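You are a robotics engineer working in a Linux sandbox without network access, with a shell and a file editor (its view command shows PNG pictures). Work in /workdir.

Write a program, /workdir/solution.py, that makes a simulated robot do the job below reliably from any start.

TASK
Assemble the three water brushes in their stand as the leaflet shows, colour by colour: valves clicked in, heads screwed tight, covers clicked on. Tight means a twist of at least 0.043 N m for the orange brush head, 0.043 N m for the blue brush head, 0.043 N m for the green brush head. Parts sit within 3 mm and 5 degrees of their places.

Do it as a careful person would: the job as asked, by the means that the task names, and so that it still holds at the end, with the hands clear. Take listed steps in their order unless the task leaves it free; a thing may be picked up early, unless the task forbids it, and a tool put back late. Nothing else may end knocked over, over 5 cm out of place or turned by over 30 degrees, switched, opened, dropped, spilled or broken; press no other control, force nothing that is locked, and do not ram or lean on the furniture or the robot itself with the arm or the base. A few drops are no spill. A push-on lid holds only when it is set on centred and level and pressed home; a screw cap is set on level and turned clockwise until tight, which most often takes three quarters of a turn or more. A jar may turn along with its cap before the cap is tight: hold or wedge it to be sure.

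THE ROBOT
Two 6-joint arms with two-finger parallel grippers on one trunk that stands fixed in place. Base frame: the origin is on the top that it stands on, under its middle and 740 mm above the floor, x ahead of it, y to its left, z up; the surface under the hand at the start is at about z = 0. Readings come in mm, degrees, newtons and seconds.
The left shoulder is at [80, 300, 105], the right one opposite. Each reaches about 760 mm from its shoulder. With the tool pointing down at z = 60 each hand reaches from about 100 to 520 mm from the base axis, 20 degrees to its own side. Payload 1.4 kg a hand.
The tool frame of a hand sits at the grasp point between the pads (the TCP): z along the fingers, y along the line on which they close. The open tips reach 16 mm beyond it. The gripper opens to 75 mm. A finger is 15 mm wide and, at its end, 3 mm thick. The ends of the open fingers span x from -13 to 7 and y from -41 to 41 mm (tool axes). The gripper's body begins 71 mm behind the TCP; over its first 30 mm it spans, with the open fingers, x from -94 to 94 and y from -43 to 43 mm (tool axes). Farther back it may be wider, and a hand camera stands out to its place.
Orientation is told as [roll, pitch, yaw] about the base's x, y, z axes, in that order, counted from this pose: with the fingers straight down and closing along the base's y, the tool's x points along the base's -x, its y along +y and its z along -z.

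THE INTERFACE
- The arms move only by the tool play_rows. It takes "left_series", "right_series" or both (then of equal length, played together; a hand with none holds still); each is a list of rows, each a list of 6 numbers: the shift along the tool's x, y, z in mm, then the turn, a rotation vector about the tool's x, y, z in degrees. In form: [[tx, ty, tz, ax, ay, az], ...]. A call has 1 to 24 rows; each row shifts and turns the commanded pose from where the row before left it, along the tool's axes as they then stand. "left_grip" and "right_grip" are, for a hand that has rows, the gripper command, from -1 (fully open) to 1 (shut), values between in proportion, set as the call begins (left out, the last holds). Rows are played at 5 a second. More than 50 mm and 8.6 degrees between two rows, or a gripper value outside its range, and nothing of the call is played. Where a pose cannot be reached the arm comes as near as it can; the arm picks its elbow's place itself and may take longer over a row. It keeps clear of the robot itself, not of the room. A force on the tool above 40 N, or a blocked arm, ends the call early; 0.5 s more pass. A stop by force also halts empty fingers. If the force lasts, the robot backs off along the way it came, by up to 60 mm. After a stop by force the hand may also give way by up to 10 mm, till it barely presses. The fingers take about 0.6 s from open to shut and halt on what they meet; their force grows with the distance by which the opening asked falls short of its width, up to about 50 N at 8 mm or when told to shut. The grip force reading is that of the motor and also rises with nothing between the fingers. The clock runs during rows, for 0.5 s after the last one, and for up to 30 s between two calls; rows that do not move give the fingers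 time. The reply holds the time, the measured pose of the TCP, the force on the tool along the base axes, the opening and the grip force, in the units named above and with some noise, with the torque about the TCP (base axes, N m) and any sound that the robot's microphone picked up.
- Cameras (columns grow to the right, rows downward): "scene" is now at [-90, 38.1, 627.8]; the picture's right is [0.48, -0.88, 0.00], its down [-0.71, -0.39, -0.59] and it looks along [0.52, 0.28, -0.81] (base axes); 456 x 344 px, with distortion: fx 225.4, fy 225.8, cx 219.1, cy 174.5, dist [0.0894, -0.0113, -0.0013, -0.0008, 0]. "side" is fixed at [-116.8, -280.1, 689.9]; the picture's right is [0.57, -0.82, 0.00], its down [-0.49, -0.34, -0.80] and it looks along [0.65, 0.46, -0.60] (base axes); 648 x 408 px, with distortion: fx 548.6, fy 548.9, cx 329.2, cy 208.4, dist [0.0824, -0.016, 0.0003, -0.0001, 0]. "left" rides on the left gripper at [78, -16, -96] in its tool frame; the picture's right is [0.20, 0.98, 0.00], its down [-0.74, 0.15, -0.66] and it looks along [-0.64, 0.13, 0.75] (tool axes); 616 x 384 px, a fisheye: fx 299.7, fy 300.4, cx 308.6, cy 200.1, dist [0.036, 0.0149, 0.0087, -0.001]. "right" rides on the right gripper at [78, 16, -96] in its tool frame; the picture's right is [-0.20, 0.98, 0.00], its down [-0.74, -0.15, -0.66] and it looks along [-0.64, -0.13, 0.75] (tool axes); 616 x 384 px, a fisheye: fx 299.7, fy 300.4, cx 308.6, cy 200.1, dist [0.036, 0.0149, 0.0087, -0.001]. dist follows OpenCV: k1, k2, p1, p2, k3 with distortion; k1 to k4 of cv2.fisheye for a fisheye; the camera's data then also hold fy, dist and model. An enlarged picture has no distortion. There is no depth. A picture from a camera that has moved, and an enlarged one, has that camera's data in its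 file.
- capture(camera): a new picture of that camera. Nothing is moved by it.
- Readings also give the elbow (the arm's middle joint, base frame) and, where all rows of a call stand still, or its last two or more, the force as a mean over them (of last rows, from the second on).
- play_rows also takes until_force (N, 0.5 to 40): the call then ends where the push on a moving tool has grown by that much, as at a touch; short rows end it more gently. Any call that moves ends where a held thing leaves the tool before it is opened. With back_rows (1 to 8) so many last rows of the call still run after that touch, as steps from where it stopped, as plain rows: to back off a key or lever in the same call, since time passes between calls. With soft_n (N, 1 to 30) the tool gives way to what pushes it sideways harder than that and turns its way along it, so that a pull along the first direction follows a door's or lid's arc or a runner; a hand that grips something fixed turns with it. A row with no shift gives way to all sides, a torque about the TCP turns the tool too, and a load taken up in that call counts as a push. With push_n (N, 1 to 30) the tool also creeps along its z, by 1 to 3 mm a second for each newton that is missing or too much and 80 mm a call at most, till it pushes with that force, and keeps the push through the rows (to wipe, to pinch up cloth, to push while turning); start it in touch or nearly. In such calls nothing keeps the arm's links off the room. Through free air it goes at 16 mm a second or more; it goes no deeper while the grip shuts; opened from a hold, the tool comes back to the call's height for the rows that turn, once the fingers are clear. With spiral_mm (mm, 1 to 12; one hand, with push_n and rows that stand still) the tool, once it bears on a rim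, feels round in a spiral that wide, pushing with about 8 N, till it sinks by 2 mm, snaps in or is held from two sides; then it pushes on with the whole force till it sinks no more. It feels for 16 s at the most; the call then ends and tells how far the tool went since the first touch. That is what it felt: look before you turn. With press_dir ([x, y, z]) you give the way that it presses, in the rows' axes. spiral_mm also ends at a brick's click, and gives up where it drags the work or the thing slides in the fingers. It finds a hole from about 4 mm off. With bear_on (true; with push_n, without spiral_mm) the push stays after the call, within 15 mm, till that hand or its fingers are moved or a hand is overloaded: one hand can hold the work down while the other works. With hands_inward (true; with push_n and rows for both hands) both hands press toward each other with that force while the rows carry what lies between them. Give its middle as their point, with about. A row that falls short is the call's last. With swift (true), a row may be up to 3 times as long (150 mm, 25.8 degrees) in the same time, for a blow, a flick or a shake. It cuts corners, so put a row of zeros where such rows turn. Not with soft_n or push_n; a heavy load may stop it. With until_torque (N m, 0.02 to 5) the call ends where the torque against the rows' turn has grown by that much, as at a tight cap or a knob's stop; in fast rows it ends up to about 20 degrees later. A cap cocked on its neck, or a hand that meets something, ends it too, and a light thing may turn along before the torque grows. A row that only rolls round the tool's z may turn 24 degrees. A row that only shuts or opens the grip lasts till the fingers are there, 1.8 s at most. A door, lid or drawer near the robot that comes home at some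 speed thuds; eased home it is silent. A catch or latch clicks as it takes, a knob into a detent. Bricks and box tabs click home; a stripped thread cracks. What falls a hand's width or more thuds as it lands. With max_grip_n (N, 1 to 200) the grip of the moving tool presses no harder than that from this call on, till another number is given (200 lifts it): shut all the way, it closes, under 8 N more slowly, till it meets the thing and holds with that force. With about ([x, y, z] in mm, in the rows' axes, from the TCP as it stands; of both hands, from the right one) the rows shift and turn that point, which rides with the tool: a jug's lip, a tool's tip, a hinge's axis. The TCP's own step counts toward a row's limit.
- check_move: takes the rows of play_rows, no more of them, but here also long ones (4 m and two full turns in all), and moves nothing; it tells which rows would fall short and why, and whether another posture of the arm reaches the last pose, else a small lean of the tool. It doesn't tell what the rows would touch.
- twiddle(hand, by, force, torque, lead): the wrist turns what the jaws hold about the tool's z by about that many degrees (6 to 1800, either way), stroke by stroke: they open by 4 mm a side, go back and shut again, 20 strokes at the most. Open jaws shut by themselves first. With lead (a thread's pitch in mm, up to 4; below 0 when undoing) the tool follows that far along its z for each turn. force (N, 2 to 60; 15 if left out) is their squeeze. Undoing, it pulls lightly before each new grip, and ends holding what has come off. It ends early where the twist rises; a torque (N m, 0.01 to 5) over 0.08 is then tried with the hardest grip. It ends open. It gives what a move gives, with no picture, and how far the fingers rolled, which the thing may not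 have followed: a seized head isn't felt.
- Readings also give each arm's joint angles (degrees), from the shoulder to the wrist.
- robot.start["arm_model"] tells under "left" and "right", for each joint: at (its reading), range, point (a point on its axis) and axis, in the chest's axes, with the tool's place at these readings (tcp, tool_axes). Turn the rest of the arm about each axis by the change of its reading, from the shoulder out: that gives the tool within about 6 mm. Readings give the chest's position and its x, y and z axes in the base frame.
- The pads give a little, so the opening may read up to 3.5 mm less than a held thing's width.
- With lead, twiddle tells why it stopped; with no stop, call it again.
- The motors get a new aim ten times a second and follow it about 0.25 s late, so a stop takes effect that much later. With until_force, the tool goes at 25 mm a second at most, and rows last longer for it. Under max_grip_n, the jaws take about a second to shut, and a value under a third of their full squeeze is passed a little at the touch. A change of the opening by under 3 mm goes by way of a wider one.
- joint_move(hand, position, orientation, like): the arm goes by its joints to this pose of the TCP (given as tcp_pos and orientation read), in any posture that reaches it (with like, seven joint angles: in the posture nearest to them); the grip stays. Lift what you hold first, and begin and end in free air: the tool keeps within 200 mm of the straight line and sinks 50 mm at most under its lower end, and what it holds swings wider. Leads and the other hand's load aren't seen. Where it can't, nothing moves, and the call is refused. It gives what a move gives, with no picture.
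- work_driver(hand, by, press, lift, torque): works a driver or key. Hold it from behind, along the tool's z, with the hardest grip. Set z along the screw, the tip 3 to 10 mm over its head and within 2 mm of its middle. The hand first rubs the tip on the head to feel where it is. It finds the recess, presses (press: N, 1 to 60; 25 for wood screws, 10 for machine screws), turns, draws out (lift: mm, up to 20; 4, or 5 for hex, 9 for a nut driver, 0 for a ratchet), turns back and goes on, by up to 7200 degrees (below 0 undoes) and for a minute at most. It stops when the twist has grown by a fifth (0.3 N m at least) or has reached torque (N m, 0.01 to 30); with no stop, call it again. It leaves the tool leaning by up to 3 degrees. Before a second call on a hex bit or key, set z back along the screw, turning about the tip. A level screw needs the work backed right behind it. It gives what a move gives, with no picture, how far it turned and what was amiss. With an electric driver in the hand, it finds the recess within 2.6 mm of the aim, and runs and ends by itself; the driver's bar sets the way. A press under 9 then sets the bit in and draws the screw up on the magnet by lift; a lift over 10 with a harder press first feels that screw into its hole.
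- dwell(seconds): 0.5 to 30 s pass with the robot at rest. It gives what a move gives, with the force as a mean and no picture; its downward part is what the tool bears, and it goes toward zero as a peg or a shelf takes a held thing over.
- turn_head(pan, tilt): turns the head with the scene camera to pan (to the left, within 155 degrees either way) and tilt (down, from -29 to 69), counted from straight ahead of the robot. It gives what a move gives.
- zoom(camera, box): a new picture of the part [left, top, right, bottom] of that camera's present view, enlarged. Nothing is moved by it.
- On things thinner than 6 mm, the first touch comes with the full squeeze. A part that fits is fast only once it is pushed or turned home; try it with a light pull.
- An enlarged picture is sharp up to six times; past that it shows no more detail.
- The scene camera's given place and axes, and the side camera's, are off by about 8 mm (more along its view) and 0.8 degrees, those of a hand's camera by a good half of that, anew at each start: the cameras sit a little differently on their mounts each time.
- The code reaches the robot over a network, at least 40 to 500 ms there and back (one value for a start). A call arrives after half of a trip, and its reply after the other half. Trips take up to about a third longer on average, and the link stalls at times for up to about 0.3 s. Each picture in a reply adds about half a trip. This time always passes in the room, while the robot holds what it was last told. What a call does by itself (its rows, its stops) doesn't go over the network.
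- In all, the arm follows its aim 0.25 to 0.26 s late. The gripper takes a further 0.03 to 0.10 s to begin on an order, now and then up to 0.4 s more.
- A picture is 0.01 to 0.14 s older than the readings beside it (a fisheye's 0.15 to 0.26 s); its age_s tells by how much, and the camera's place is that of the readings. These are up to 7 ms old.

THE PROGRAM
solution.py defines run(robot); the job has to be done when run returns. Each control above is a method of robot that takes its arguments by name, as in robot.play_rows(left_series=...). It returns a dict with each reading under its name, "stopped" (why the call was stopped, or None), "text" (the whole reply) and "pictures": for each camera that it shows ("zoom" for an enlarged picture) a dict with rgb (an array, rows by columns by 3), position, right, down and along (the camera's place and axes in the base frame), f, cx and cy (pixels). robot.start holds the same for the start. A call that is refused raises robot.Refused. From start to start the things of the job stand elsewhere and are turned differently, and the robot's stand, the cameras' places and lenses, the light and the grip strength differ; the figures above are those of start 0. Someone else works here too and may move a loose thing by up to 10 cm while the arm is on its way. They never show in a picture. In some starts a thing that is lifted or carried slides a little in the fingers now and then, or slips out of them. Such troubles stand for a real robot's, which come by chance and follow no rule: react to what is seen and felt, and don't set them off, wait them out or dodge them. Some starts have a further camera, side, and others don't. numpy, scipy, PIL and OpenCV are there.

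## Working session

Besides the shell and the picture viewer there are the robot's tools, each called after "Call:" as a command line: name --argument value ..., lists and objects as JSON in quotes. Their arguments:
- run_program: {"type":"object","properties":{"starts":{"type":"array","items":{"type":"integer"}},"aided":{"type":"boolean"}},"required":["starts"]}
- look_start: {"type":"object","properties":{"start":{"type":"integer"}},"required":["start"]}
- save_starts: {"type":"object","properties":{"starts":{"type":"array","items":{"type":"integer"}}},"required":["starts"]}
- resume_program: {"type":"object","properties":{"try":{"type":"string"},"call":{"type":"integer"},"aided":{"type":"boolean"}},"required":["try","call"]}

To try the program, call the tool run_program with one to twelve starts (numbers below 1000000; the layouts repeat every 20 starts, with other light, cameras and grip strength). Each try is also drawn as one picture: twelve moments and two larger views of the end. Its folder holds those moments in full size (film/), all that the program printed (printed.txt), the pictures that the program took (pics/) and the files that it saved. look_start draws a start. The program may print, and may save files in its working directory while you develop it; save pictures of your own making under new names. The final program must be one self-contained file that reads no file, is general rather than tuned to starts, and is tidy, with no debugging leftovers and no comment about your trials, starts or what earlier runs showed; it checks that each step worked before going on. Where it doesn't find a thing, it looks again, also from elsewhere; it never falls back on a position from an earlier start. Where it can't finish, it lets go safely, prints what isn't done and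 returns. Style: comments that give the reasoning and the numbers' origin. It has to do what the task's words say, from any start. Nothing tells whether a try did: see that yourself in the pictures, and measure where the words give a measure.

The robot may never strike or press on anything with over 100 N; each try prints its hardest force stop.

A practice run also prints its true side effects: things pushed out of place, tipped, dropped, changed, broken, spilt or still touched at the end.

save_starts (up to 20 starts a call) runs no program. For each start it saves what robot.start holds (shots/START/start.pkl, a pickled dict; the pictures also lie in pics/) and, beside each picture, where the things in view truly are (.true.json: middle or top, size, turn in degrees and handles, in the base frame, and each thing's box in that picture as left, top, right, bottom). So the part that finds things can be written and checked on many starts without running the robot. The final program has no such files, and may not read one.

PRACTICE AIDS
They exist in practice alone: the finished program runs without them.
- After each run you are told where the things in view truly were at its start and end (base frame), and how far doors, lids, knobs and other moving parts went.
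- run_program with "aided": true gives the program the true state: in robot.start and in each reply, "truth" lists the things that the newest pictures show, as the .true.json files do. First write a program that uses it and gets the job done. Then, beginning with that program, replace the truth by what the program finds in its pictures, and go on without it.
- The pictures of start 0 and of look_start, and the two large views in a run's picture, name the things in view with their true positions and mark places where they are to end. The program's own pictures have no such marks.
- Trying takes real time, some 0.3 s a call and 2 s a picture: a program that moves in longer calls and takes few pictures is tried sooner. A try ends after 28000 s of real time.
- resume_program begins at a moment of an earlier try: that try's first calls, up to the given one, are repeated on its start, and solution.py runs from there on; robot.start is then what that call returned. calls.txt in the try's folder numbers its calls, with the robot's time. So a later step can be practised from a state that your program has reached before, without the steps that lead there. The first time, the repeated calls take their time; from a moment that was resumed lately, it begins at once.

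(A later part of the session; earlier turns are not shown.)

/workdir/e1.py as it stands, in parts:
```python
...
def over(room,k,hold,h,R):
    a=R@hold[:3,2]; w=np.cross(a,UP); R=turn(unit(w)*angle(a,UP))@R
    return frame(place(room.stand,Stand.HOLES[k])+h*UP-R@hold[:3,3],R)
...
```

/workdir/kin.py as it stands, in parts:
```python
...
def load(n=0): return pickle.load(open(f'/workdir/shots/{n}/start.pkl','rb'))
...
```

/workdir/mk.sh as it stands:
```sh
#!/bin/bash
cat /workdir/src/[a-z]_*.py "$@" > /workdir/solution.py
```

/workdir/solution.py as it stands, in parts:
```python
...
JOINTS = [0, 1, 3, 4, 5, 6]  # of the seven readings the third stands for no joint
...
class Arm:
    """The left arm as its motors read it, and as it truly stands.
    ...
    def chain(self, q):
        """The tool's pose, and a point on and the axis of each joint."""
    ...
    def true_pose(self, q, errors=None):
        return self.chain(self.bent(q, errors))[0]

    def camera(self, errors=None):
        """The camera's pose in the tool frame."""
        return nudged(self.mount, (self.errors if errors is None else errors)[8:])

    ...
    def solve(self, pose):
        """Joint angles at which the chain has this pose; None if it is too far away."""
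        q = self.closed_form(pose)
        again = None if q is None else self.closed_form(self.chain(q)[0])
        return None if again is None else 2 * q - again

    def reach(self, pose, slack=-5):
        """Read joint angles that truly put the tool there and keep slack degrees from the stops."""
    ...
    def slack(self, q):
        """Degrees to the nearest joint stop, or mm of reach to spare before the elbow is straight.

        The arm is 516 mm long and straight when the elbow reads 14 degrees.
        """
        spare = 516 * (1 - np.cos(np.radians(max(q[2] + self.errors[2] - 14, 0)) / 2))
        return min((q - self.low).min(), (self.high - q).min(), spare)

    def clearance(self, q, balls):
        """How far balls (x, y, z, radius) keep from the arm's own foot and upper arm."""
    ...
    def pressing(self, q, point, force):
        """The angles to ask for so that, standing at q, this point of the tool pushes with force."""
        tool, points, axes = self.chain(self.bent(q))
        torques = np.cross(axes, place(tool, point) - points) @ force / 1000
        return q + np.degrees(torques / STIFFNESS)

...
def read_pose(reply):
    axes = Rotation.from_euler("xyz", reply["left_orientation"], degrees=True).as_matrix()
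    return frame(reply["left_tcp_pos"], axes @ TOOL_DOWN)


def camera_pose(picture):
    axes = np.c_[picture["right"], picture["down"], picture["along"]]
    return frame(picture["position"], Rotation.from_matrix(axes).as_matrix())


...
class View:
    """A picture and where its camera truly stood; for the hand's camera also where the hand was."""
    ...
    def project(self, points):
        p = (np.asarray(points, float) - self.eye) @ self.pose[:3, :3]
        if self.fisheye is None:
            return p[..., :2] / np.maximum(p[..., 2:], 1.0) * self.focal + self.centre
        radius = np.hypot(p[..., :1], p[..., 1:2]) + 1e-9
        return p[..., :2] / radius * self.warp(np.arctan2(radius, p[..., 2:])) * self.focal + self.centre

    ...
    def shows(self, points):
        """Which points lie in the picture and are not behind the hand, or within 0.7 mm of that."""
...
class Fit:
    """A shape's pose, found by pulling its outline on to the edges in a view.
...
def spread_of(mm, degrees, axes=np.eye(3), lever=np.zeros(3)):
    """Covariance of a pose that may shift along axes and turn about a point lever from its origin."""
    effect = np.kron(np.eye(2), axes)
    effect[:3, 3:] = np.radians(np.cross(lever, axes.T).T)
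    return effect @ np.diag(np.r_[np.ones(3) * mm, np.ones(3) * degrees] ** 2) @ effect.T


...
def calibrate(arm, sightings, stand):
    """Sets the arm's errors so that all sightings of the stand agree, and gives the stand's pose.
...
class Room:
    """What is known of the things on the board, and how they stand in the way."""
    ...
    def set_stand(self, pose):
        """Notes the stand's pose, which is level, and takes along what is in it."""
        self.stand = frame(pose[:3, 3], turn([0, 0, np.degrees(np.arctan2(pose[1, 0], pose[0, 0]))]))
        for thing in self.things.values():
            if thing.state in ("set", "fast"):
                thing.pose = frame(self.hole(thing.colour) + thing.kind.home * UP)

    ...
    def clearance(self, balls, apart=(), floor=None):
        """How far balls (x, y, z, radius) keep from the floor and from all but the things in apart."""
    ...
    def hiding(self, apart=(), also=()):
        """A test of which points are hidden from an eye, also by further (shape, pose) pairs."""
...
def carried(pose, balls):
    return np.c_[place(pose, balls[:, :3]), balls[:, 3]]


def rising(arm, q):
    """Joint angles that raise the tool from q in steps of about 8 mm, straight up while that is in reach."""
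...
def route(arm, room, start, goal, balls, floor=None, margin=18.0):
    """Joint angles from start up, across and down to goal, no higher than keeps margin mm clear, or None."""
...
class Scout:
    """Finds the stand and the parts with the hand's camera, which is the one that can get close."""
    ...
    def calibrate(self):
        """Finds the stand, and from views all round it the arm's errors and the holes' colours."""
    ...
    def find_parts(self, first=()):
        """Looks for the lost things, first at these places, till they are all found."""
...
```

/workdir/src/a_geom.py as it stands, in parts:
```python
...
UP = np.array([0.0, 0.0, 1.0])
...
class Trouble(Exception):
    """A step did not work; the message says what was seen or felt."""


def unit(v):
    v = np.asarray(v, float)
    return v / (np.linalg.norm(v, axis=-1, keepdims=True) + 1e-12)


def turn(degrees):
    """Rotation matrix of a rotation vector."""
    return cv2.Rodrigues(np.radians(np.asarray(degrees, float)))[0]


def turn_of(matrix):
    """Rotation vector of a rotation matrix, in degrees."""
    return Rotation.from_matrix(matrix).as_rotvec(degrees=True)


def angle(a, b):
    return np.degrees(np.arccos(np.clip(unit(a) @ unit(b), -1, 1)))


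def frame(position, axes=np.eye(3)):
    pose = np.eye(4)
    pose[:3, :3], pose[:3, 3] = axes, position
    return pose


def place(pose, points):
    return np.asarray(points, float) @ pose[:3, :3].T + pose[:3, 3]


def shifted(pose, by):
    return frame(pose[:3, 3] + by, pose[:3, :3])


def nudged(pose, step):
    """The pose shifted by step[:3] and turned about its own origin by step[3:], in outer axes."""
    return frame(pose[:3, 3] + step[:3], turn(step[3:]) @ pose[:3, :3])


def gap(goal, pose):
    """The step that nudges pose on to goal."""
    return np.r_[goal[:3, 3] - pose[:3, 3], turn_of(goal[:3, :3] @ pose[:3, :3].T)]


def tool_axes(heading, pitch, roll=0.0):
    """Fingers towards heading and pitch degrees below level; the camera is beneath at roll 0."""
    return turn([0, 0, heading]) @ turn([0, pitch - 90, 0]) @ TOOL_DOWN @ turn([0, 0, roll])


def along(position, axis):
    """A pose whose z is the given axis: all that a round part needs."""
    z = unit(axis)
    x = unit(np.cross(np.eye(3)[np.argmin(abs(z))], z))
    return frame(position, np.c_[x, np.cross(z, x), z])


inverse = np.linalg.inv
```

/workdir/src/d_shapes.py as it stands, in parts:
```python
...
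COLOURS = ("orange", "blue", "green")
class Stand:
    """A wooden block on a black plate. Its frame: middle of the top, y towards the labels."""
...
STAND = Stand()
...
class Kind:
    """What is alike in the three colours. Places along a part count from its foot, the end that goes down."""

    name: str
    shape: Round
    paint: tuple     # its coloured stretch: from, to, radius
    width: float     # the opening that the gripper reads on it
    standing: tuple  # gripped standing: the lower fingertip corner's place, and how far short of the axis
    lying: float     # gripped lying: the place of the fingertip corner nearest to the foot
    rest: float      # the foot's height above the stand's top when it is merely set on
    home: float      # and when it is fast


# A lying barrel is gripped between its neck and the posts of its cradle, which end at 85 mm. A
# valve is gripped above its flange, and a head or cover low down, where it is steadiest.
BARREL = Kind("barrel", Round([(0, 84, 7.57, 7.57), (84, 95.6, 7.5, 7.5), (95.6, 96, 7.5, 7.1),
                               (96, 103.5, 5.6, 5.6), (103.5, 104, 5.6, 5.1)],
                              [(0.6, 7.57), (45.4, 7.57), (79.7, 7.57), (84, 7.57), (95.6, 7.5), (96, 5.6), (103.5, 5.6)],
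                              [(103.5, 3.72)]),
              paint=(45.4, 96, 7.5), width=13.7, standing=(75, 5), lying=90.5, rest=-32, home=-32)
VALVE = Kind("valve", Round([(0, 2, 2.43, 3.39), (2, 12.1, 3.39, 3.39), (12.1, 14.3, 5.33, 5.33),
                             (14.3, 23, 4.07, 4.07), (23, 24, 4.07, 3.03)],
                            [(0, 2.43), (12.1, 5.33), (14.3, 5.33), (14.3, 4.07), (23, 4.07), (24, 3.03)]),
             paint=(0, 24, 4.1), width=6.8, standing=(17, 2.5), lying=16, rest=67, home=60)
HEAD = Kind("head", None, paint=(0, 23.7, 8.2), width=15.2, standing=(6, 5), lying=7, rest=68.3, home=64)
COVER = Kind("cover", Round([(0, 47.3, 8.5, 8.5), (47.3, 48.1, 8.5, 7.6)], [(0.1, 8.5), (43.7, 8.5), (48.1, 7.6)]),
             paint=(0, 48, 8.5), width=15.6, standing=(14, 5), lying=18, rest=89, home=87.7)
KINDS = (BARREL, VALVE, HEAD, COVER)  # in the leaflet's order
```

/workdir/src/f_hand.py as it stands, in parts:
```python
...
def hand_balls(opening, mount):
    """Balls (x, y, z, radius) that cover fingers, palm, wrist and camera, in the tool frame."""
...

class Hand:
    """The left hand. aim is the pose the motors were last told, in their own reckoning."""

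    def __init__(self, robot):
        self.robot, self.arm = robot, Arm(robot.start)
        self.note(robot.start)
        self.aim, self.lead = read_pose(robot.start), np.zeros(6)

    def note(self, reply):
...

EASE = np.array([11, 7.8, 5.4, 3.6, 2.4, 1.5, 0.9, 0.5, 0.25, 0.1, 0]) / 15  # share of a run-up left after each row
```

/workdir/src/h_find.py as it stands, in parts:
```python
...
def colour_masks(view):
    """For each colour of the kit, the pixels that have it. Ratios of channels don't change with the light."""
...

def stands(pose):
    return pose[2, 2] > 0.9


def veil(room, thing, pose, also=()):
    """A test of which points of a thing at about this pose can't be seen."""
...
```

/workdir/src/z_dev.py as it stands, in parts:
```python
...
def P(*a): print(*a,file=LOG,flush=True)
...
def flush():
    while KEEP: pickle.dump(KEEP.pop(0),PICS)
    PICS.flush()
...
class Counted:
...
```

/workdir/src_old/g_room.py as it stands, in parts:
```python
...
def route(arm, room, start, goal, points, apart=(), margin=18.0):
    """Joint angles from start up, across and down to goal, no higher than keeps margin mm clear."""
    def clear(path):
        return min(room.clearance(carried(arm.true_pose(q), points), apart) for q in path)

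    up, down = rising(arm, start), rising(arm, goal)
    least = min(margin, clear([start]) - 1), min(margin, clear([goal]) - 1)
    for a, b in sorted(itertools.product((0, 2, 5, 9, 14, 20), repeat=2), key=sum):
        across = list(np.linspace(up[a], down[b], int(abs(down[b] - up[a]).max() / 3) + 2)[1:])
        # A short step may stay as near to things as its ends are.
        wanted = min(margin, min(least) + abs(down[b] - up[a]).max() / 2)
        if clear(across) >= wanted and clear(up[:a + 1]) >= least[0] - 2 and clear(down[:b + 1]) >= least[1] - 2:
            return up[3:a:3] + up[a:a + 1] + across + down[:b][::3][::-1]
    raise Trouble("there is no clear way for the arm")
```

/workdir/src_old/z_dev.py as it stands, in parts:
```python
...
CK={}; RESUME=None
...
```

```bash
cd /workdir && python - <<'E'
p='src/f_hand.py'; s=open(p).read()
a=s.index('class Hand:')
s=s[:a]+'''EASE = np.array([11, 7.8, 5.4, 3.6, 2.4, 1.5, 0.9, 0.5, 0.25, 0.1, 0]) / 15  # share of a run-up left after each row


class Hand:
    """The left hand.

    aim is the pose the motors were last told, in their own reckoning, and lead how far it has to lie
    ahead of where they are to end. goal is the true pose last asked for, force the push asked for there.
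    """

    def __init__(self, robot):
        self.robot, self.arm, self.heard = robot, Arm(robot.start), ""
        self.note(robot.start)
        self.aim, self.lead = read_pose(robot.start), np.zeros(6)
        self.goal, self.force = self.pose, 0.0

    def note(self, reply):
        self.reply, self.opening = reply, reply["left_opening"]
        self.heard += " ".join(line for line in reply["text"].splitlines() if line.startswith("heard"))
        exact = self.arm.solve(read_pose(reply))
        self.q = np.array(reply["left_joint angles"])[JOINTS] if exact is None else exact

    @property
    def pose(self):
        return self.arm.true_pose(self.q)

    def balls(self, opening=None):
        return hand_balls(self.opening if opening is None else opening, self.arm.mount)

    def view(self, picture):
        # The camera's place is told with more digits than the tool's, so the angles come from it.
        exact = self.arm.solve(camera_pose(picture) @ inverse(self.arm.mount))
        self.q = self.q if exact is None else exact
        return View(picture, self.pose @ self.arm.camera(), self.pose, self.opening)

    def look(self):
        return self.view(self.robot.capture(camera="left")["pictures"]["left"])

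    def zoom(self, points, margin):
        box = View(self.robot.start["pictures"]["left"], self.pose @ self.arm.camera()).box(points, margin)
        return self.view(self.robot.zoom(camera="left", box=box)["pictures"]["zoom"])

    def angles(self, pose):
        q = self.arm.reach(pose)
        if q is None:
            raise Trouble("the arm does not reach there")
        return q

    def aim_for(self, q):
        return nudged(self.arm.chain(q)[0], self.lead)

    def spaced(self, aims, pace):
        """Rows of at most pace mm and 8 degrees from the present aim through these."""
        rows = [self.aim]
        for aim in aims:
            start, step = rows[-1], gap(aim, rows[-1])
            count = int(max(np.linalg.norm(step[:3]) / pace, np.linalg.norm(step[3:]) / 8)) + 1
            rows += [nudged(start, step * (k + 1) / count) for k in range(count)]
        return rows[1:]

    def play(self, aims, **options):
        """Takes the aim through these poses, a row each. A stop ends it, and raises Stopped."""
        for first in range(0, len(aims), 24):
            rows = []
            for aim in aims[first:first + 24]:
                step = inverse(self.aim) @ aim
                rows.append(np.r_[step[:3, 3], turn_of(step[:3, :3])].tolist())
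                self.aim = aim
            self.note(self.robot.play_rows(left_series=rows, **options))
            if self.reply["stopped"] or "out of reach" in self.reply["text"]:
                # The robot has now set its aim to where the arm stands.
                self.aim, self.goal, self.force = read_pose(self.reply), self.pose, 0.0
                raise Stopped(f"the arm stopped ({self.reply['stopped'] or 'out of reach'})")

    def grip(self, opening, force=200):
        self.play([self.aim] * 2, left_grip=float(np.clip(1 - opening / 37.5, -1, 1)), max_grip_n=force)

    def follow(self, path):
        """Goes through these read joint angles."""
        aims = self.spaced([self.aim_for(q) for q in path], 35)
        self.play(aims + aims[-1:])
        self.goal, self.force = self.arm.true_pose(path[-1]), 0.0

    def rise(self, mm):
        self.follow(rising(self.arm, self.q)[1:round(mm / 8) + 1])

    def arrive(self, goal, point, within, tries, aside=0.0):
        """Brings a point of the tool to where goal puts it, within (level, upright) mm.

        Small steps make the joints stick and jump by millimetres, but a run-up from 15 mm above that
        eases out ends alike each time, to about 0.5 mm. So the run-up is repeated with a better aim.
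        Starting it some mm aside also takes up the play of the first joint the same way each time.
        """
        q = self.angles(goal)
        run_up = 15 * UP + aside * turn([0, 0, self.arm.bearing(goal[:3, 3])])[:, 1]
        if self.arm.reach(shifted(goal, run_up), 2) is None:
            run_up = self.arm.true_pose(rising(self.arm, q)[2])[:3, 3] - goal[:3, 3]
        for attempt in range(tries):
            aim = self.aim_for(q)
            rise = self.spaced([shifted(aim, run_up)], 6)
            self.play(rise + rise[-1:] * 2 + [shifted(aim, run_up * left) for left in EASE])
            self.goal, self.force = goal, 0.0
            miss = place(goal, point) - place(self.pose, point)
            if np.hypot(*miss[:2]) < within[0] and abs(miss[2]) < within[1]:
                return
            self.lead += (0.6 if attempt else 0.9) * (gap(aim, read_pose(self.reply)) - self.lead)

    def press(self, point, *stretches, **options):
        """Goes through (goal, force, rows) stretches while a point of the tool pushes straight down.

        The joints are springs, so a force is asked for by aiming as far beyond the goal as they
        give under it. Unlike a plain push downward, that does not skid sideways.
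        """
        aims = []
        for goal, force, rows in stretches:
            start = self.goal @ frame(point)
            step = gap(goal @ frame(point), start)
            for share in np.arange(1, rows + 1) / rows:
                q = self.angles(nudged(start, share * step) @ frame(-point))
                aims.append(self.aim_for(self.arm.pressing(q, point, -(self.force + share * (force - self.force)) * UP)))
            self.goal, self.force = goal, force
        self.play(self.spaced(aims + aims[-1:], 30), **options)


'''
open(p,'w').write(s)
p='src/a_geom.py'; s=open(p).read()
s=s.replace('''or felt."""
''','''or felt."""


class Stopped(Trouble):
    """The robot ended a move early."""
''',1)
open(p,'w').write(s)
E
cat > src/j_plan.py <<'E'
# ---------------------------------------------------------------- choosing how to hold things

TIPS = np.array([[7.0, 0, 16], [-4.3, 0, 16]])  # the fingertips' two corners, midway between the fingers
PAD = np.array([1.0, 0, 11])  # the middle of the patch that grips
GOOD, LEAST = 12.0, 3.0  # margins, in degrees or mm: more than GOOD is no better, less than LEAST is no use
FIRM = 20.0  # N: with this push on it, a barrel stays put in its hole while its head is tightened


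def heading_of(way):
    return np.degrees(np.arctan2(way[1], way[0]))


def grasp(room, thing, heading, pitch, roll=0):
    """The tool's pose to grip a thing. For a lying one, heading counts from the way to its foot."""
    pose, kind = thing.pose, thing.kind
    if stands(pose):
        axes, (height, short) = tool_axes(heading, pitch), kind.standing
        return frame(place(pose, height * UP) - short * turn([0, 0, heading])[:, 0] - axes @ TIPS[0], axes)
    axes = tool_axes(heading_of(-pose[:3, 2]) + heading, pitch, roll)
    corners = (TIPS - TIPS.mean(0)) @ axes.T
    middle = place(pose, (kind.lying + abs(corners[0] @ pose[:3, 2])) * UP)
    # The lower corner goes well under the thing's axis, but stays 2 mm above the board.
    depth = np.clip(middle[2] - room.floor - 2, 0.6 * kind.paint[2], 7)
    return frame(middle + (abs(corners[0, 2]) - depth) * UP - axes @ TIPS.mean(0), axes)


def hold_after(tool, pose):
    """A thing's pose in the tool frame once the fingers have shut on it, and so have centred it."""
    loose = inverse(tool) @ pose
    height = (PAD - loose[:3, 3]) @ loose[:3, 2]
    axis = unit(loose[:3, 2] * [1, 0, 1])
    return along(place(loose, height * UP) * [1, 0, 1] - height * axis, axis)


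def upright(hold, foot, heading):
    """The tool's pose, with the fingers towards heading, that stands the held thing on this point."""
    ahead = unit(UP - hold[2, 2] * hold[:3, 2])
    axes = turn([0, 0, heading]) @ np.array([ahead, np.cross(hold[:3, 2], ahead), hold[:3, 2]])
    return frame(foot - axes @ hold[:3, 3], axes)


def entry(room, thing):
    """The height above the stand at which a thing's foot first meets what it goes into or over."""
    if thing.kind is BARREL:
        return 0.0
    below = room.things[thing.colour, KINDS[KINDS.index(thing.kind) - 1]]
    return below.kind.home + below.shape.length


def jaws(thing):
    """An opening that leaves 7 mm on each side."""
    return 2 * thing.shape.radius + 14


class Planner:
    """Tries headings and pitches of the hand for reach, room and a free view, and picks the best."""

    def __init__(self, hand, room):
        self.hand, self.arm, self.room = hand, hand.arm, room

    def margin(self, poses, balls, apart, floor=None, point=None, force=0.0):
        """The least margin at these poses; in the last, point pushes down with force."""
        least = GOOD
        for pose in poses:
            q = self.arm.reach(pose, 0)
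            if q is None:
                return -np.inf
            placed = carried(pose, balls)
            least = min(least, self.arm.slack(q), self.arm.clearance(q, placed), self.room.clearance(placed, apart, floor))
        # What is asked for in a push must be in reach too, but the arm never gets there.
        return min(least, 5 + self.arm.slack(self.arm.pressing(q, point, -force * UP)) * 2 - 6) if force else least

    def blindness(self, pose, points, apart):
        """The share of these points that the camera can't see from this pose of the tool."""
        return self.room.hiding(apart)(points, place(pose, self.arm.camera()[:3, 3])).mean()

    def brush(self, colour):
        return [thing for thing in self.room.things.values() if thing.colour == colour and thing.state != "loose"]

    def placing(self, thing, hold):
        """The best (worth, heading) with which to put a thing, held like this, in its place."""
        hole, top, own = self.room.hole(thing.colour), entry(self.room, thing), self.brush(thing.colour)
        balls, best = self.hand.balls(jaws(thing)), (-np.inf, None)
        for aside in range(-120, 121, 10):
            heading = self.arm.bearing(hole) + aside
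            poses = [upright(hold, hole + height * UP, heading) for height in (top + 20, thing.kind.home)]
            worth = self.margin(poses, balls, own, point=hold[:3, 3], force=thing.kind.push)
            if worth > LEAST:
                watched = hole + np.maximum(top - np.arange(0, 50, 10), 1)[:, None] * UP
                # From the arm's own side, the left, the hand has the most room.
                worth -= 6 * self.blindness(shifted(poses[0], -17 * UP), watched, own) + 0.02 * abs(aside + 15)
                best = max(best, (worth, heading))
        return best

    def picking(self, thing):
        """The best (heading, pitch, roll) to grip a loose thing so that it can also be placed."""
        if stands(thing.pose):
            bearing = self.arm.bearing(thing.pose[:3, 3])
            # At about 58 degrees the thing's side lies along the whole of the pad.
            options = [((bearing + aside, pitch, 0), 0.015 * abs(aside) + 0.12 * abs(pitch - 58))
                       for aside in range(-120, 121, 10) for pitch in range(30, 76, 5)]
        else:
            options = [((askew, pitch, roll), 0.15 * abs(askew) + 0.03 * abs(pitch - 50))
                       for askew in range(-24, 25, 3) for pitch in range(33, 91, 3) for roll in (0, 180)]
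        balls, rated = self.hand.balls(jaws(thing)), []
        watched = place(thing.pose, np.linspace(*thing.kind.paint[:2], 6)[:, None] * UP)
        for stance, cost in options:
            pose = grasp(self.room, thing, *stance)
            floor = place(pose, TIPS)[:, 2].min() - GOOD  # the fingertips are meant to go low
            margin = self.margin([pose, shifted(pose, 12 * UP)], balls, [thing], floor)
            if margin > LEAST:
                rated.append((margin - cost - 6 * self.blindness(pose, watched, [thing]), stance, pose))
        placings, best = {}, (-np.inf, None)
        for worth, stance, pose in sorted(rated, key=lambda option: -option[0]):
            if worth > best[0]:
                if stance[1:] not in placings:
                    placings[stance[1:]] = self.placing(thing, hold_after(pose, thing.pose))[0]
                best = max(best, (worth - GOOD + placings[stance[1:]], stance), key=lambda option: option[0])
        if best[1] is None:
            raise Trouble("no way to grip it leaves the hand room")
        return best[1]

    def turning(self, thing, force):
        """The (pitch, first heading, last heading) of the longest clockwise stroke on a thing in the stand."""
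        balls, own, best = self.hand.balls(jaws(thing)), self.brush(thing.colour), (0, None)
        bearing = self.arm.bearing(thing.pose[:3, 3])
        for pitch in range(40, 71, 5):
            run = []
            for heading in bearing + np.arange(80, -81, -5):
                pose = grasp(self.room, thing, heading, pitch)
                free = self.margin([shifted(pose, 15 * UP), pose], balls, own, point=PAD, force=force) > 6
                run = run + [heading] if free else []
                if run:
                    best = max(best, (run[0] - run[-1] + 0.1 * pitch, (pitch, run[0], run[-1])))
        if best[1] is None:
            raise Trouble("the hand has no room at the brush")
        return best[1]


E
python - <<'E'
p='/workdir/src/j_plan.py'; s=open(p).read()
s=s.replace("5 + self.arm.slack(self.arm.pressing(q, point, -force * UP)) * 2 - 6)","2 * self.arm.slack(self.arm.pressing(q, point, -force * UP)))")
s=s.replace("FIRM = 20.0  # N: with this push on it, a barrel stays put in its hole while its head is tightened\n","")
open(p,'w').write(s)
p='/workdir/src/d_shapes.py'; s=open(p).read()
s=s.replace('''    home: float      # and when it is fast
''','''    home: float      # and when it is fast
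    fit: float       # how far off centre it still goes on
    push: float      # N: the push to plan for in putting it on
''')
s=s.replace("rest=-32, home=-32)","rest=-32, home=-32, fit=1.1, push=6)").replace("rest=67, home=60)","rest=67, home=60, fit=1.0, push=19)").replace("rest=68.3, home=64)","rest=68.3, home=64, fit=1.5, push=4)").replace("rest=89, home=87.7)","rest=89, home=87.7, fit=1.8, push=13)")
open(p,'w').write(s)
E
cat > src/k_job.py <<'E'
# ---------------------------------------------------------------- the job

SEEN = 0.65   # a fit with this much of its outline on edges has found its thing; wrong ones get about half
LIGHT = 8.0   # N: with this push on it, a barrel stays put in its hole while its head runs down the thread
FIRM = 20.0   # N: and with this while the head is tightened; 15 is just enough
TIGHT = 0.05  # N m: the 0.043 asked for, and a little more


class Job:
    """Puts the parts in one by one. hold is the gripped thing's pose in the tool frame, or None."""

    def __init__(self, robot):
        self.robot, self.room, self.hand, self.hold = robot, Room(), Hand(robot), None
        self.scout, self.planner = Scout(self.hand, self.room), Planner(self.hand, self.room)

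    # ------------------------------------------------------------ close looks

    def see_loose(self, thing, mm):
        """Corrects the pose of a thing near the hand, known to about mm; it is lost if it isn't there."""
        pose, length = thing.pose, thing.shape.length
        view = self.hand.zoom(place(pose, [0 * UP, length * UP]), 10 + 2 * mm)
        spread = spread_of([mm, mm, 1.2], 0.5 if stands(pose) else [0.7, 0.7, 2], lever=pose[:3, 2] * thing.kind.lying)
        fit = Fit(view, thing.shape, pose, spread, veil(self.room, thing, pose))
        if fit.support < SEEN or not has_colour(view, thing, fit.pose):
            thing.pose, self.last_seen = None, pose[:3, 3]
            raise Trouble("it is not seen where it was")
        thing.pose = fit.pose

    def see_held(self, thing, view):
        """Measures how the thing sits in the fingers, and gives its pose. It may have slid or swung."""
        self.check_grip(thing)
        fits = []
        for swing, mm in ((0, 1.5), (0, 4), (-12, 2), (12, 2), (-24, 2), (24, 2), (-38, 2), (38, 2)):
            guess = view.tool @ frame(PAD, turn([0, swing, 0])) @ frame(-PAD) @ self.hold
            spread = spread_of([mm, 0.4, mm], [1, 4, 1], view.tool[:3, :3], place(view.tool, PAD) - guess[:3, 3])
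            fits.append(Fit(view, thing.shape, guess, spread))
            if fits[-1].support > 0.85:
                break
        fit = max(fits, key=lambda fit: fit.support)
        if fit.support < SEEN:
            raise Trouble("it can't be made out in the fingers")
        self.hold = inverse(view.tool) @ fit.pose
        return fit.pose

    def see_base(self, thing, view, kind, mm, also=()):
        """Corrects where the thing's brush stands, by its part of this kind or else by the stand.

        The arm's remaining errors of 2 or 3 mm differ from pose to pose. They are put down to the
        stand's place, so that it is right for the pose from which it was seen last.
        """
        room = self.room
        if kind is None:
            shape, pose, point, apart = STAND, room.stand, room.holes[thing.colour], [STAND]
        else:
            base = room.things[thing.colour, kind]
            shape, pose, point, apart = base.shape, base.pose, base.shape.length * UP, [base]
        spread = spread_of([mm, mm, 0.6 * mm], 0.3 if kind is None else 0.5, lever=pose[:3, :3] @ point)
        fit = Fit(view, shape, pose, spread, room.hiding(apart, also))
        if fit.support < SEEN:
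            raise Trouble("its place is not seen where it was")
        room.set_stand(shifted(room.stand, place(fit.pose, point) - place(pose, point)))
        return fit

    def see_miss(self, thing, mm):
        """How far the held thing's foot is from the middle of what it goes into or over."""
        hole, top = self.room.hole(thing.colour), entry(self.room, thing)
        if thing.kind is BARREL:
            points = [hole + side * 60 * self.room.stand[:3, 0] for side in (-1, 1)]
        else:
            points = [hole + (thing.kind.home - 22) * UP, place(self.hand.pose @ self.hold, thing.shape.length * UP)]
        view = self.hand.zoom(np.array(points), 10)
        pose = self.see_held(thing, view)
        base = {BARREL: None, COVER: HEAD}.get(thing.kind, BARREL)
        self.see_base(thing, view, base, mm, [(thing.shape, pose)])
        return pose[:3, 3] - self.room.hole(thing.colour) - top * UP

    def see_gap(self, thing):
        """How far above home a thing in the stand sits; it is lost if it isn't there."""
        kind, hole = thing.kind, self.room.hole(thing.colour)
        heights = (0, 72) if kind is BARREL else (42, kind.home + thing.shape.length + 4)
        view = self.hand.zoom(hole + np.array(heights)[:, None] * UP, 12)
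        if kind is BARREL:
            self.see_base(thing, view, None, 2)
            home, doubt = thing.pose, [0.7, 0.7, 3]
        else:
            barrel = self.see_base(thing, view, BARREL, 2.5).pose
            home, doubt = barrel @ frame((kind.home - BARREL.home) * UP), [0.25, 0.25, 3]
        fit = Fit(view, thing.shape, home, spread_of(doubt, 0.8), veil(self.room, thing, home))
        if fit.support < SEEN:
            thing.state, thing.pose, self.last_seen = "loose", None, hole
            raise Trouble("it is not seen in its place")
        return (fit.pose[:3, 3] - home[:3, 3]) @ home[:3, 2]

    # ------------------------------------------------------------ gripping and carrying

    def travel(self, pose, thing=None):
        """Goes to a pose by a clear way, also for the thing in the hand."""
        balls = self.hand.balls()
        if thing is not None:
            heights = np.linspace(thing.shape.radius, thing.shape.length - 3, 10)[:, None]
            balls = np.vstack([balls, np.c_[place(self.hold, heights * UP), np.full(10, thing.shape.radius)]])
        path = route(self.hand.arm, self.room, self.hand.q, self.hand.angles(pose), balls)
        if path is None:
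            raise Trouble("there is no clear way for the arm")
        self.hand.follow(path)

    def hover(self, thing, stance):
        """Brings the open fingers 12 mm over a thing's top, ready to come straight down."""
        self.hand.grip(jaws(thing))
        pose = grasp(self.room, thing, *stance)
        top = place(thing.pose, thing.shape.length * UP)[2] + (0 if stands(thing.pose) else thing.shape.radius)
        steps = int(np.ceil((top + 12 - place(pose, TIPS)[:, 2].min()) / 8))
        self.travel(self.hand.arm.true_pose(rising(self.hand.arm, self.hand.angles(pose))[steps]))

    def check_grip(self, thing):
        # A valve held by its flange reads 2.5 mm more, a barrel by its neck 4 mm less.
        if not -2.5 < self.hand.opening - thing.kind.width < 3.2:
            raise Trouble(f"the fingers stand at {self.hand.opening:.0f} mm, not on it")

    def shut(self, thing, force=200):
        self.hand.grip(0, force)
        self.check_grip(thing)
        self.hold = hold_after(self.hand.pose, thing.pose)

    def let_go(self, thing):
        self.hand.grip(jaws(thing))
        self.hold = None

    def pick(self, thing):
        hand, stance = self.hand, self.planner.picking(thing)
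        self.hover(thing, stance)
        self.see_loose(thing, 3.5)
        hand.arrive(shifted(grasp(self.room, thing, *stance), 11 * UP), TIPS[0], (1.5, 2.5), 4)
        for _ in range(3):
            self.see_loose(thing, 1.5)
            goal = grasp(self.room, thing, *stance)
            if np.linalg.norm(place(goal, TIPS[0]) - place(hand.pose, TIPS[0])) < 1.4:
                break
            hand.arrive(goal, TIPS[0], (0.8, 0.9), 5)
        # Gripped askew, a barrel has to turn into line, which its cradle allows only once it is lifted.
        askew = not stands(thing.pose) and abs(stance[0]) > 3
        self.shut(thing, 10 if askew else 200)
        self.taken_from, thing.state, thing.pose = hand.pose, "held", None
        if askew:
            hand.rise(24)
            hand.grip(0)
        hand.rise(16 if askew else 40)
        self.see_held(thing, hand.zoom(place(hand.pose @ self.hold, [0 * UP, thing.shape.length * UP]), 18))

    def put_back(self, thing):
        """Lets go of a held thing just where it was taken from."""
        self.travel(shifted(self.taken_from, 16 * UP), thing)
        self.hand.arrive(shifted(self.taken_from, 2 * UP), PAD, (1.0, 1.5), 3)
        thing.state, thing.pose = "loose", self.hand.pose @ self.hold
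        self.let_go(thing)
        self.hand.rise(40)

    # ------------------------------------------------------------ putting on

    def standing_at(self, thing, height, heading=None):
        """The tool's pose that has the held thing's foot so high over its hole."""
        heading = heading_of(self.hand.goal[:3, 2]) if heading is None else heading
        return upright(self.hold, self.room.hole(thing.colour) + height * UP, heading)

    def foot_height(self, thing):
        # Under a push, the motors read the tool 0.3 mm a newton deeper than it is.
        return place(self.hand.pose, self.hold[:3, 3])[2] - self.room.hole(thing.colour)[2] + 0.3 * self.hand.force

    def set_on(self, thing):
        """Lines the held thing up by sight, tries it lightly and, if it goes in, lowers it all the way."""
        hand, kind, top = self.hand, thing.kind, entry(self.room, thing)
        heading = self.planner.placing(thing, self.hold)[1]
        if heading is None:
            raise Trouble("held like this, it can't be brought to its place")
        self.travel(self.standing_at(thing, top + 20, heading), thing)
        self.see_miss(thing, 3)
        for hop in range(12):
            hand.arrive(self.standing_at(thing, top + 3.5, heading), self.hold[:3, 3], (0.6, 1.5), 2, aside=5)
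            miss, foot = self.see_miss(thing, 1.5), self.hold[:3, 3]
            if np.hypot(*miss[:2]) < kind.fit + 0.06 * hop and miss[2] < 6:
                # From where it is seen to be right it goes straight down, with too little force to do harm.
                hand.goal, hand.lead = hand.pose, gap(hand.aim, read_pose(hand.reply))
                touch = shifted(hand.pose, -miss[2] * UP)
                hand.press(foot, (touch, 0, 3), (shifted(touch, -UP), 2.5 if kind is VALVE else 1.5, 4))
                if self.foot_height(thing) < top - 2:
                    rows = 3 + int((top - kind.rest) / 3)
                    hand.press(foot, (self.standing_at(thing, kind.rest, heading), 3.5, rows))
                    if self.foot_height(thing) < kind.rest + 2.5:
                        thing.state = "set"
                        self.room.set_stand(self.room.stand)
                        return
                hand.press(foot, (self.standing_at(thing, self.foot_height(thing), heading), 0, 3),
                           (self.standing_at(thing, top + 6, heading), 0, 8))
        raise Trouble("it does not go in")

    def regrip(self, thing, heading, pitch, gap_above):
        """Grips a thing in the stand, which sits so far above home, with the hand already round or over it."""
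        thing.pose = frame(self.room.hole(thing.colour) + (thing.kind.home + gap_above) * UP)
        self.hand.arrive(grasp(self.room, thing, heading, pitch), TIPS[0], (1.5, 1.5), 4)
        self.shut(thing)

    def release(self, thing):
        """Eases off the push, opens, and rises enough for a free look at the thing."""
        self.hand.press(self.hold[:3, 3], (self.standing_at(thing, self.foot_height(thing)), 0, 6))
        self.let_go(thing)
        self.hand.rise(24)

    def push_home(self, thing):
        """Presses a barrel to the bottom of its hole, or a valve or cover till it clicks."""
        hand, kind = self.hand, thing.kind
        if self.hold is None:
            pitch, first, last = self.planner.turning(thing, kind.push)
            self.hover(thing, ((first + last) / 2, pitch))
            self.regrip(thing, (first + last) / 2, pitch, self.see_gap(thing))
        # A cover clicks at about 4 N and a valve at about 11.
        for force in (6,) if kind is BARREL else np.arange(7, kind.push + 1, 6):
            if kind is BARREL or "snap" not in hand.heard:
                hand.press(self.hold[:3, 3], (self.standing_at(thing, kind.home), force, 6))
        self.release(thing)
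        above = self.see_gap(thing)
        if above > (2.0 if kind is BARREL or "snap" in hand.heard else 0.6):
            raise Trouble(f"it sits {above:.1f} mm too high")

    def screw(self, thing):
        """Turns a head clockwise stroke by stroke till it is seen to be down and felt to be tight.

        The thread takes two turns for its 4 mm. The other arm can't reach round the leaflet to hold
        the barrel, so the push on the head holds it by its friction in the stand.
        """
        hand = self.hand
        if self.hold is not None:
            self.release(thing)
        pitch, first, last = self.planner.turning(thing, FIRM)
        self.hover(thing, (first, pitch))
        rows, turned, firmly = int((first - last) / 7) + 1, 0, 0
        while turned < 2000:
            above = self.see_gap(thing)
            self.regrip(thing, first, pitch, above)
            start, end = (grasp(self.room, thing, heading, pitch) for heading in (first, last))
            axis = place(inverse(start), thing.pose[:3, 3])
            # The last 0.7 mm, and what the sight of it may be off by, are less than 200 degrees.
            down = above < 0.7
            force = FIRM if down or turned > 900 else LIGHT
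            try:
                hand.press(axis, (start, force, 5))
                hand.press(axis, (end, force, rows), **({"until_torque": TIGHT} if down and firmly >= 200 else {}))
            except Stopped:
                if "torque" not in hand.reply["stopped"]:
                    raise
                self.release(thing)
                return
            turned, firmly = turned + first - last, firmly + down * (first - last)
            hand.press(axis, (end, 0, 5))
            self.let_go(thing)
            hand.press(axis, (start, 0, rows))
        raise Trouble(f"it is {above:.1f} mm from home and not felt to be tight")

    # ------------------------------------------------------------ the course of the work

    def advance(self, thing):
        """Takes a thing from whatever state it is in to fast."""
        if thing.state == "loose" and thing.pose is None:
            self.hand.grip(75)
            self.scout.find_parts([(*self.last_seen[:2], 1)])
            if thing.pose is None:
                raise Trouble("it is nowhere to be seen")
        if thing.state == "loose":
            self.pick(thing)
        self.hand.heard = ""
        if thing.state == "held":
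            self.set_on(thing)
        if thing.kind is HEAD:
            self.screw(thing)
        else:
            self.push_home(thing)
        thing.state = "fast"
        self.room.set_stand(self.room.stand)

    def back_off(self, thing, give_up_hold):
        """After trouble: takes the push off, lets go of what isn't being carried, and rises."""
        hand = self.hand
        hand.follow([hand.q])
        if thing.state == "held" and hand.opening < 4:
            thing.state, self.last_seen = "loose", hand.pose[:3, 3]
        if thing.state != "held":
            self.let_go(thing)
        hand.rise(56)
        if thing.state == "held" and give_up_hold:
            self.put_back(thing)

    def mount(self, thing):
        for attempt in range(ATTEMPTS):
            try:
                return self.advance(thing)
            except Trouble as trouble:
                print(f"{thing}: {trouble}")
            try:
                self.back_off(thing, attempt % 2 == 1)
            except Trouble as trouble:
                print(f"{thing}: {trouble}")

    def work(self):
        room, home = self.room, self.hand.pose
        self.scout.calibrate()
        self.scout.find_parts()
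        # Far holes first: the hand then never has to reach over a taller brush.
        order = sorted(COLOURS, key=lambda colour: -np.linalg.norm(room.hole(colour) - self.hand.arm.points[0]))
        for stage, kind in enumerate(KINDS):
            for colour in order:
                thing = room.things[colour, kind]
                if thing.state != "fast" and all(room.things[colour, k].state == "fast" for k in KINDS[:stage]):
                    self.mount(thing)
        self.travel(shifted(home, 70 * UP))


ATTEMPTS = 6


def run(robot):
    job = Job(robot)
    try:
        job.work()
    except Trouble as trouble:
        print(trouble)
    undone = [str(thing) for thing in job.room.things.values() if thing.state != "fast"]
    print("Not done: " + ", ".join(undone) if undone else "All three brushes are assembled.")
E
python - <<'E'
p='/workdir/src/h_find.py'; s=open(p).read()
s=s.replace('''def stands(pose):''','''def has_colour(view, thing, pose):
    """Whether the thing's own colour shows on it at this pose more than the other two."""
    points = place(pose, np.linspace(*thing.kind.paint[:2], 24)[:, None] * UP)
    columns, rows = view.project(points[view.shows(points)]).round().astype(int).T
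    counts = {colour: mask[rows, columns].sum() for colour, mask in colour_masks(view).items()}
    return counts[thing.colour] >= max(counts.values())


def stands(pose):''')
open(p,'w').write(s)
E
cat >> src/z_dev.py <<'E'

RESUME=None; CK={}; STOP_AFTER=None
_print=print
def print(*a): _print(*a); P('PRINT',*a)
def traced(cls,name,show=True):
    f=getattr(cls,name)
    def g(s,*a,**k):
        P('>>',name,*[str(x) if isinstance(x,Thing) else np.round(x,1) if isinstance(x,(float,int,tuple)) else '' for x in a])
        r=f(s,*a,**k)
        if r is not None and not isinstance(r,Fit) and np.size(r)<8: P('<<',name,np.round(np.array(r,float),2))
        return r
    setattr(cls,name,g)
for n in ('picking','turning'): traced(Planner,n)
for n in ('see_miss','see_gap','pick','set_on','push_home','screw','back_off','put_back','foot_height'): traced(Job,n)
_sa=Job.see_held
def see_held(s,t,v):
    old=s.hold; r=_sa(s,t,v); d=np.linalg.norm(s.hold[:3,3]-old[:3,3]); a=angle(s.hold[:3,2],old[:3,2])
    P('   hold',s.hold[:3,3].round(1),'ang',round(np.degrees(np.arctan2(s.hold[0,2],-s.hold[2,2])),1),'SLIP %.1f mm %.1f deg'%(d,a) if d>2.5 or a>3 else ''); return r
Job.see_held=see_held
def truth(job):
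    T=job.robot.capture(camera='side').get('truth') if job.robot.start.get('truth') else None
    return {x['name']:x for x in T or []}
_regrip=Job.regrip
def regrip(s,t,*a):
    T=truth(s); b,h=T.get(t.colour+' brush barrel'),T.get(t.colour+' brush head')
    if b and h: P('REL',t.colour,(h['yaw']-b['yaw']+180)%360-180,'barrel',b['yaw'],b['tilt'],h['foot_top_z'])
    _regrip(s,t,*a)
Job.regrip=regrip
_mount=Job.mount
def mount(job,thing):
    hand,room=job.hand,job.room; name=f'{thing.colour}_{thing.kind.name}'
    st=dict(hand.robot.start); st['pictures']={'left':dict(st['pictures']['left'],rgb=np.zeros((384,616,3),np.uint8))}; st['pictures']['left']['rgb']=None
    CK[name]=copy.deepcopy(dict(n=hand.robot.n,start=st,arm=hand.arm.__dict__,hand={a:(b if a!='reply' else {x:y for x,y in b.items() if x!='pictures'}) for a,b in hand.__dict__.items() if a not in('robot','arm')},
        stand=room.stand,holes=room.holes,things={(c,k.name):{a:b for a,b in t.__dict__.items() if a not in('shape','kind')} for (c,k),t in room.things.items()}))
    pickle.dump(CK,open('ckpt.pkl','wb')); P('CHECKPOINT',name,hand.robot.n,'cpu',round(time.process_time()))
    _mount(job,thing)
    if name==STOP_AFTER: raise Trouble('dev stop')
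Job.mount=mount
_run=run; _job=Job.__init__
def run(robot):
    robot=Counted(robot)
    if RESUME:
        c=pickle.loads(base64.b64decode(RESUME)); c['start']['pictures']['left']['rgb']=np.zeros((384,616,3),np.uint8); robot.start=c['start']; robot.n=c['n']
        def init(job,r):
            _job(job,r); job.hand.arm.__dict__.update(c['arm']); job.hand.__dict__.update(c['hand']); job.room.stand=c['stand']; job.room.holes=c['holes']
            for (col,k),t in job.room.things.items(): t.__dict__.update(c['things'][col,k.name])
            job.scout.calibrate=lambda:None
            fp=job.scout.find_parts; job.scout.find_parts=lambda first=(): fp(first) if first else None
        Job.__init__=init
    try: _run(robot)
    finally: flush(); P('END calls',robot.n,'pics',COUNT,'cpu',round(time.process_time()))
E
cat > res.sh <<'E'
#!/bin/bash
# res.sh rundir checkpoint [stop_after]
cat /workdir/src/[a-z]_*.py > /workdir/solution.py
python - <<PY
import pickle,base64
c=pickle.load(open('/workdir/runs/$1/ckpt.pkl','rb'))['$2']
open('/workdir/solution.py','a').write('\nRESUME=%r\nSTOP_AFTER=%r\n'%(base64.b64encode(pickle.dumps(c)),'$3'))
print('call',c['n'])
PY
E
cat > t16.py <<'E'
from dev import *
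import time,sys
TR={BARREL:dict(blue=(773,129),orange=(773,189),green=(773,249)),VALVE:dict(orange=(335,130),green=(335,190),blue=(335,250)),
    HEAD:dict(green=(270,130),blue=(270,190),orange=(270,250)),COVER:dict(blue=(205,130),orange=(205,190),green=(205,250))}
class R: start=load(int(sys.argv[1]))
h=Hand(R); room=Room(); room.holes=dict(zip(('green','blue','orange'),Stand.HOLES)); room.set_stand(frame([482,180,47])); pl=Planner(h,room)
for (c,k),t in room.things.items():
    x,y=TR[k][c]; t.pose=along([x-3,y,20],[-1,0,0]) if k is BARREL else frame([x-3,y,8 if k is VALVE else 7])
for k in KINDS:
    for c in ('orange','blue','green'):
        t=room.things[c,k]; t0=time.time(); st=pl.picking(t); G=grasp(room,t,*st); q=h.arm.reach(G); hold=hold_after(G,t.pose); pc=carried(G,h.balls(jaws(t)))
        t.state='held'; t.pose=None; w=pl.placing(t,hold); t.state='set'; room.set_stand(room.stand)
        print(t,np.round(st),'slack',round(h.arm.slack(q),1),'clear',round(room.clearance(pc,[t],-20),1),round(h.arm.clearance(q,pc)),'place',np.round(w,1),np.round(pl.turning(t,20)) if k is HEAD else '',round(time.time()-t0,1))
E
python t16.py 0
```

```text
orange barrel [18 45  0] slack 22.1 clear 12.7 194 place [ 10.3 -73.9]  1.0
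blue barrel [ 0 45  0] slack 22.4 clear 25.2 195 place [ 11.1 -75.9]  0.6
green barrel [ 0 51  0] slack 22.4 clear 13.4 191 place [ 11.1 -78.6]  0.7
orange valve [-32.  60.   0.] slack 46.0 clear 14.4 109 place [ 11.9 -23.9]  0.8
blue valve [-20.  60.   0.] slack 37.8 clear 22.2 65 place [ 11.9 -25.9]  0.8
green valve [-22.  60.   0.] slack 40.6 clear 22.3 82 place [ 11.9 -28.6]  0.8
orange head [ 6. 60.  0.] slack 26.1 clear 23.9 33 place [ 11.9 -23.9] [ 50.  46. -74.] 1.0
blue head [-28.  60.   0.] slack 27.9 clear 14.5 22 place [ 11.9 -25.9] [ 55.  54. -86.] 1.3
green head [-29.  60.   0.] slack 33.7 clear 16.8 64 place [ 11.9 -28.6] [ 70.  56. -94.] 1.5
orange cover [-8. 50.  0.] slack 19.8 clear 25.2 32 place [ 11.9 -23.9]  0.9
blue cover [-40.  60.   0.] slack 27.9 clear 41.0 21 place [ 11.9 -25.9]  1.0
green cover [11. 60.  0.] slack 22.8 clear 41.0 15 place [ 11.9 -28.6]  0.7
```

```bash
cd /workdir && ls src && python - <<'E'
from dev import *
class R: start=load(0)
h=Hand(R); room=Room(); room.set_stand(frame([482,180,47])); t=room.things['orange',BARREL]
for y in (129,189,249):
    t.pose=along([770,y,20],[-1,0,0])
    for p in (42,45,48,51,54):
        G=grasp(room,t,0,p); q=h.arm.reach(G); print(y,p,place(G,TIPS).round(1).tolist(),None if q is None else (q.round(),round(h.arm.slack(q),1),round(room.clearance(carried(G,h.balls(29)),[t],-20),1)))
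E
./mk.sh && python -c "import ast;ast.parse(open('/workdir/solution.py').read())" && wc -l solution.py
```

```text
a_geom.py
b_arm.py
c_view.py
d_shapes.py
e_calib.py
f_hand.py
g_room.py
h_find.py
i_eyes.py
j_plan.py
k_job.py
z_dev.py
129 42 [[671.9, 129.0, 13.0], [679.5, 129.0, 21.4]] (array([ 19.,  54.,  56.,  22., 104.,  13.]), np.float64(33.9), np.float64(22.0))
129 45 [[671.5, 129.0, 13.0], [679.5, 129.0, 21.0]] (array([ 18.,  58.,  48.,  29., 103.,  13.]), np.float64(22.4), np.float64(25.2))
129 48 [[671.1, 129.0, 13.0], [679.5, 129.0, 20.6]] (array([ 18.,  62.,  37.,  38., 102.,  14.]), np.float64(10.8), np.float64(29.6))
129 51 [[670.7, 129.0, 13.0], [679.5, 129.0, 20.1]] None
129 54 [[670.4, 129.0, 13.0], [679.5, 129.0, 19.6]] None
189 42 [[671.9, 189.0, 13.0], [679.5, 189.0, 21.4]] (array([12., 50., 65., 17., 99.,  8.]), np.float64(49.8), np.float64(-26.7))
189 45 [[671.5, 189.0, 13.0], [679.5, 189.0, 21.0]] (array([12., 52., 58., 24., 99.,  9.]), np.float64(37.9), np.float64(-19.6))
189 48 [[671.1, 189.0, 13.0], [679.5, 189.0, 20.6]] (array([12., 56., 50., 31., 98.,  9.]), np.float64(25.9), np.float64(-12.6))
189 51 [[670.7, 189.0, 13.0], [679.5, 189.0, 20.1]] (array([12., 60., 40., 40., 97.,  9.]), np.float64(13.7), np.float64(-5.7))
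189 54 [[670.4, 189.0, 13.0], [679.5, 189.0, 19.6]] (array([12., 68., 24., 52., 97.,  9.]), np.float64(1.8), np.float64(1.1))
249 42 [[671.9, 249.0, 13.0], [679.5, 249.0, 21.4]] (array([ 6., 47., 69., 14., 94.,  4.]), np.float64(59.2), np.float64(8.7))
249 45 [[671.5, 249.0, 13.0], [679.5, 249.0, 21.0]] (array([ 6., 50., 63., 21., 94.,  4.]), np.float64(47.1), np.float64(12.8))
249 48 [[671.1, 249.0, 13.0], [679.5, 249.0, 20.6]] (array([ 6., 52., 56., 28., 94.,  4.]), np.float64(34.9), np.float64(12.8))
249 51 [[670.7, 249.0, 13.0], [679.5, 249.0, 20.1]] (array([ 5., 56., 48., 36., 93.,  4.]), np.float64(22.4), np.float64(13.4))
249 54 [[670.4, 249.0, 13.0], [679.5, 249.0, 19.6]] (array([ 5., 61., 37., 45., 93.,  4.]), np.float64(10.0), np.float64(16.7))
1639 solution.py
```

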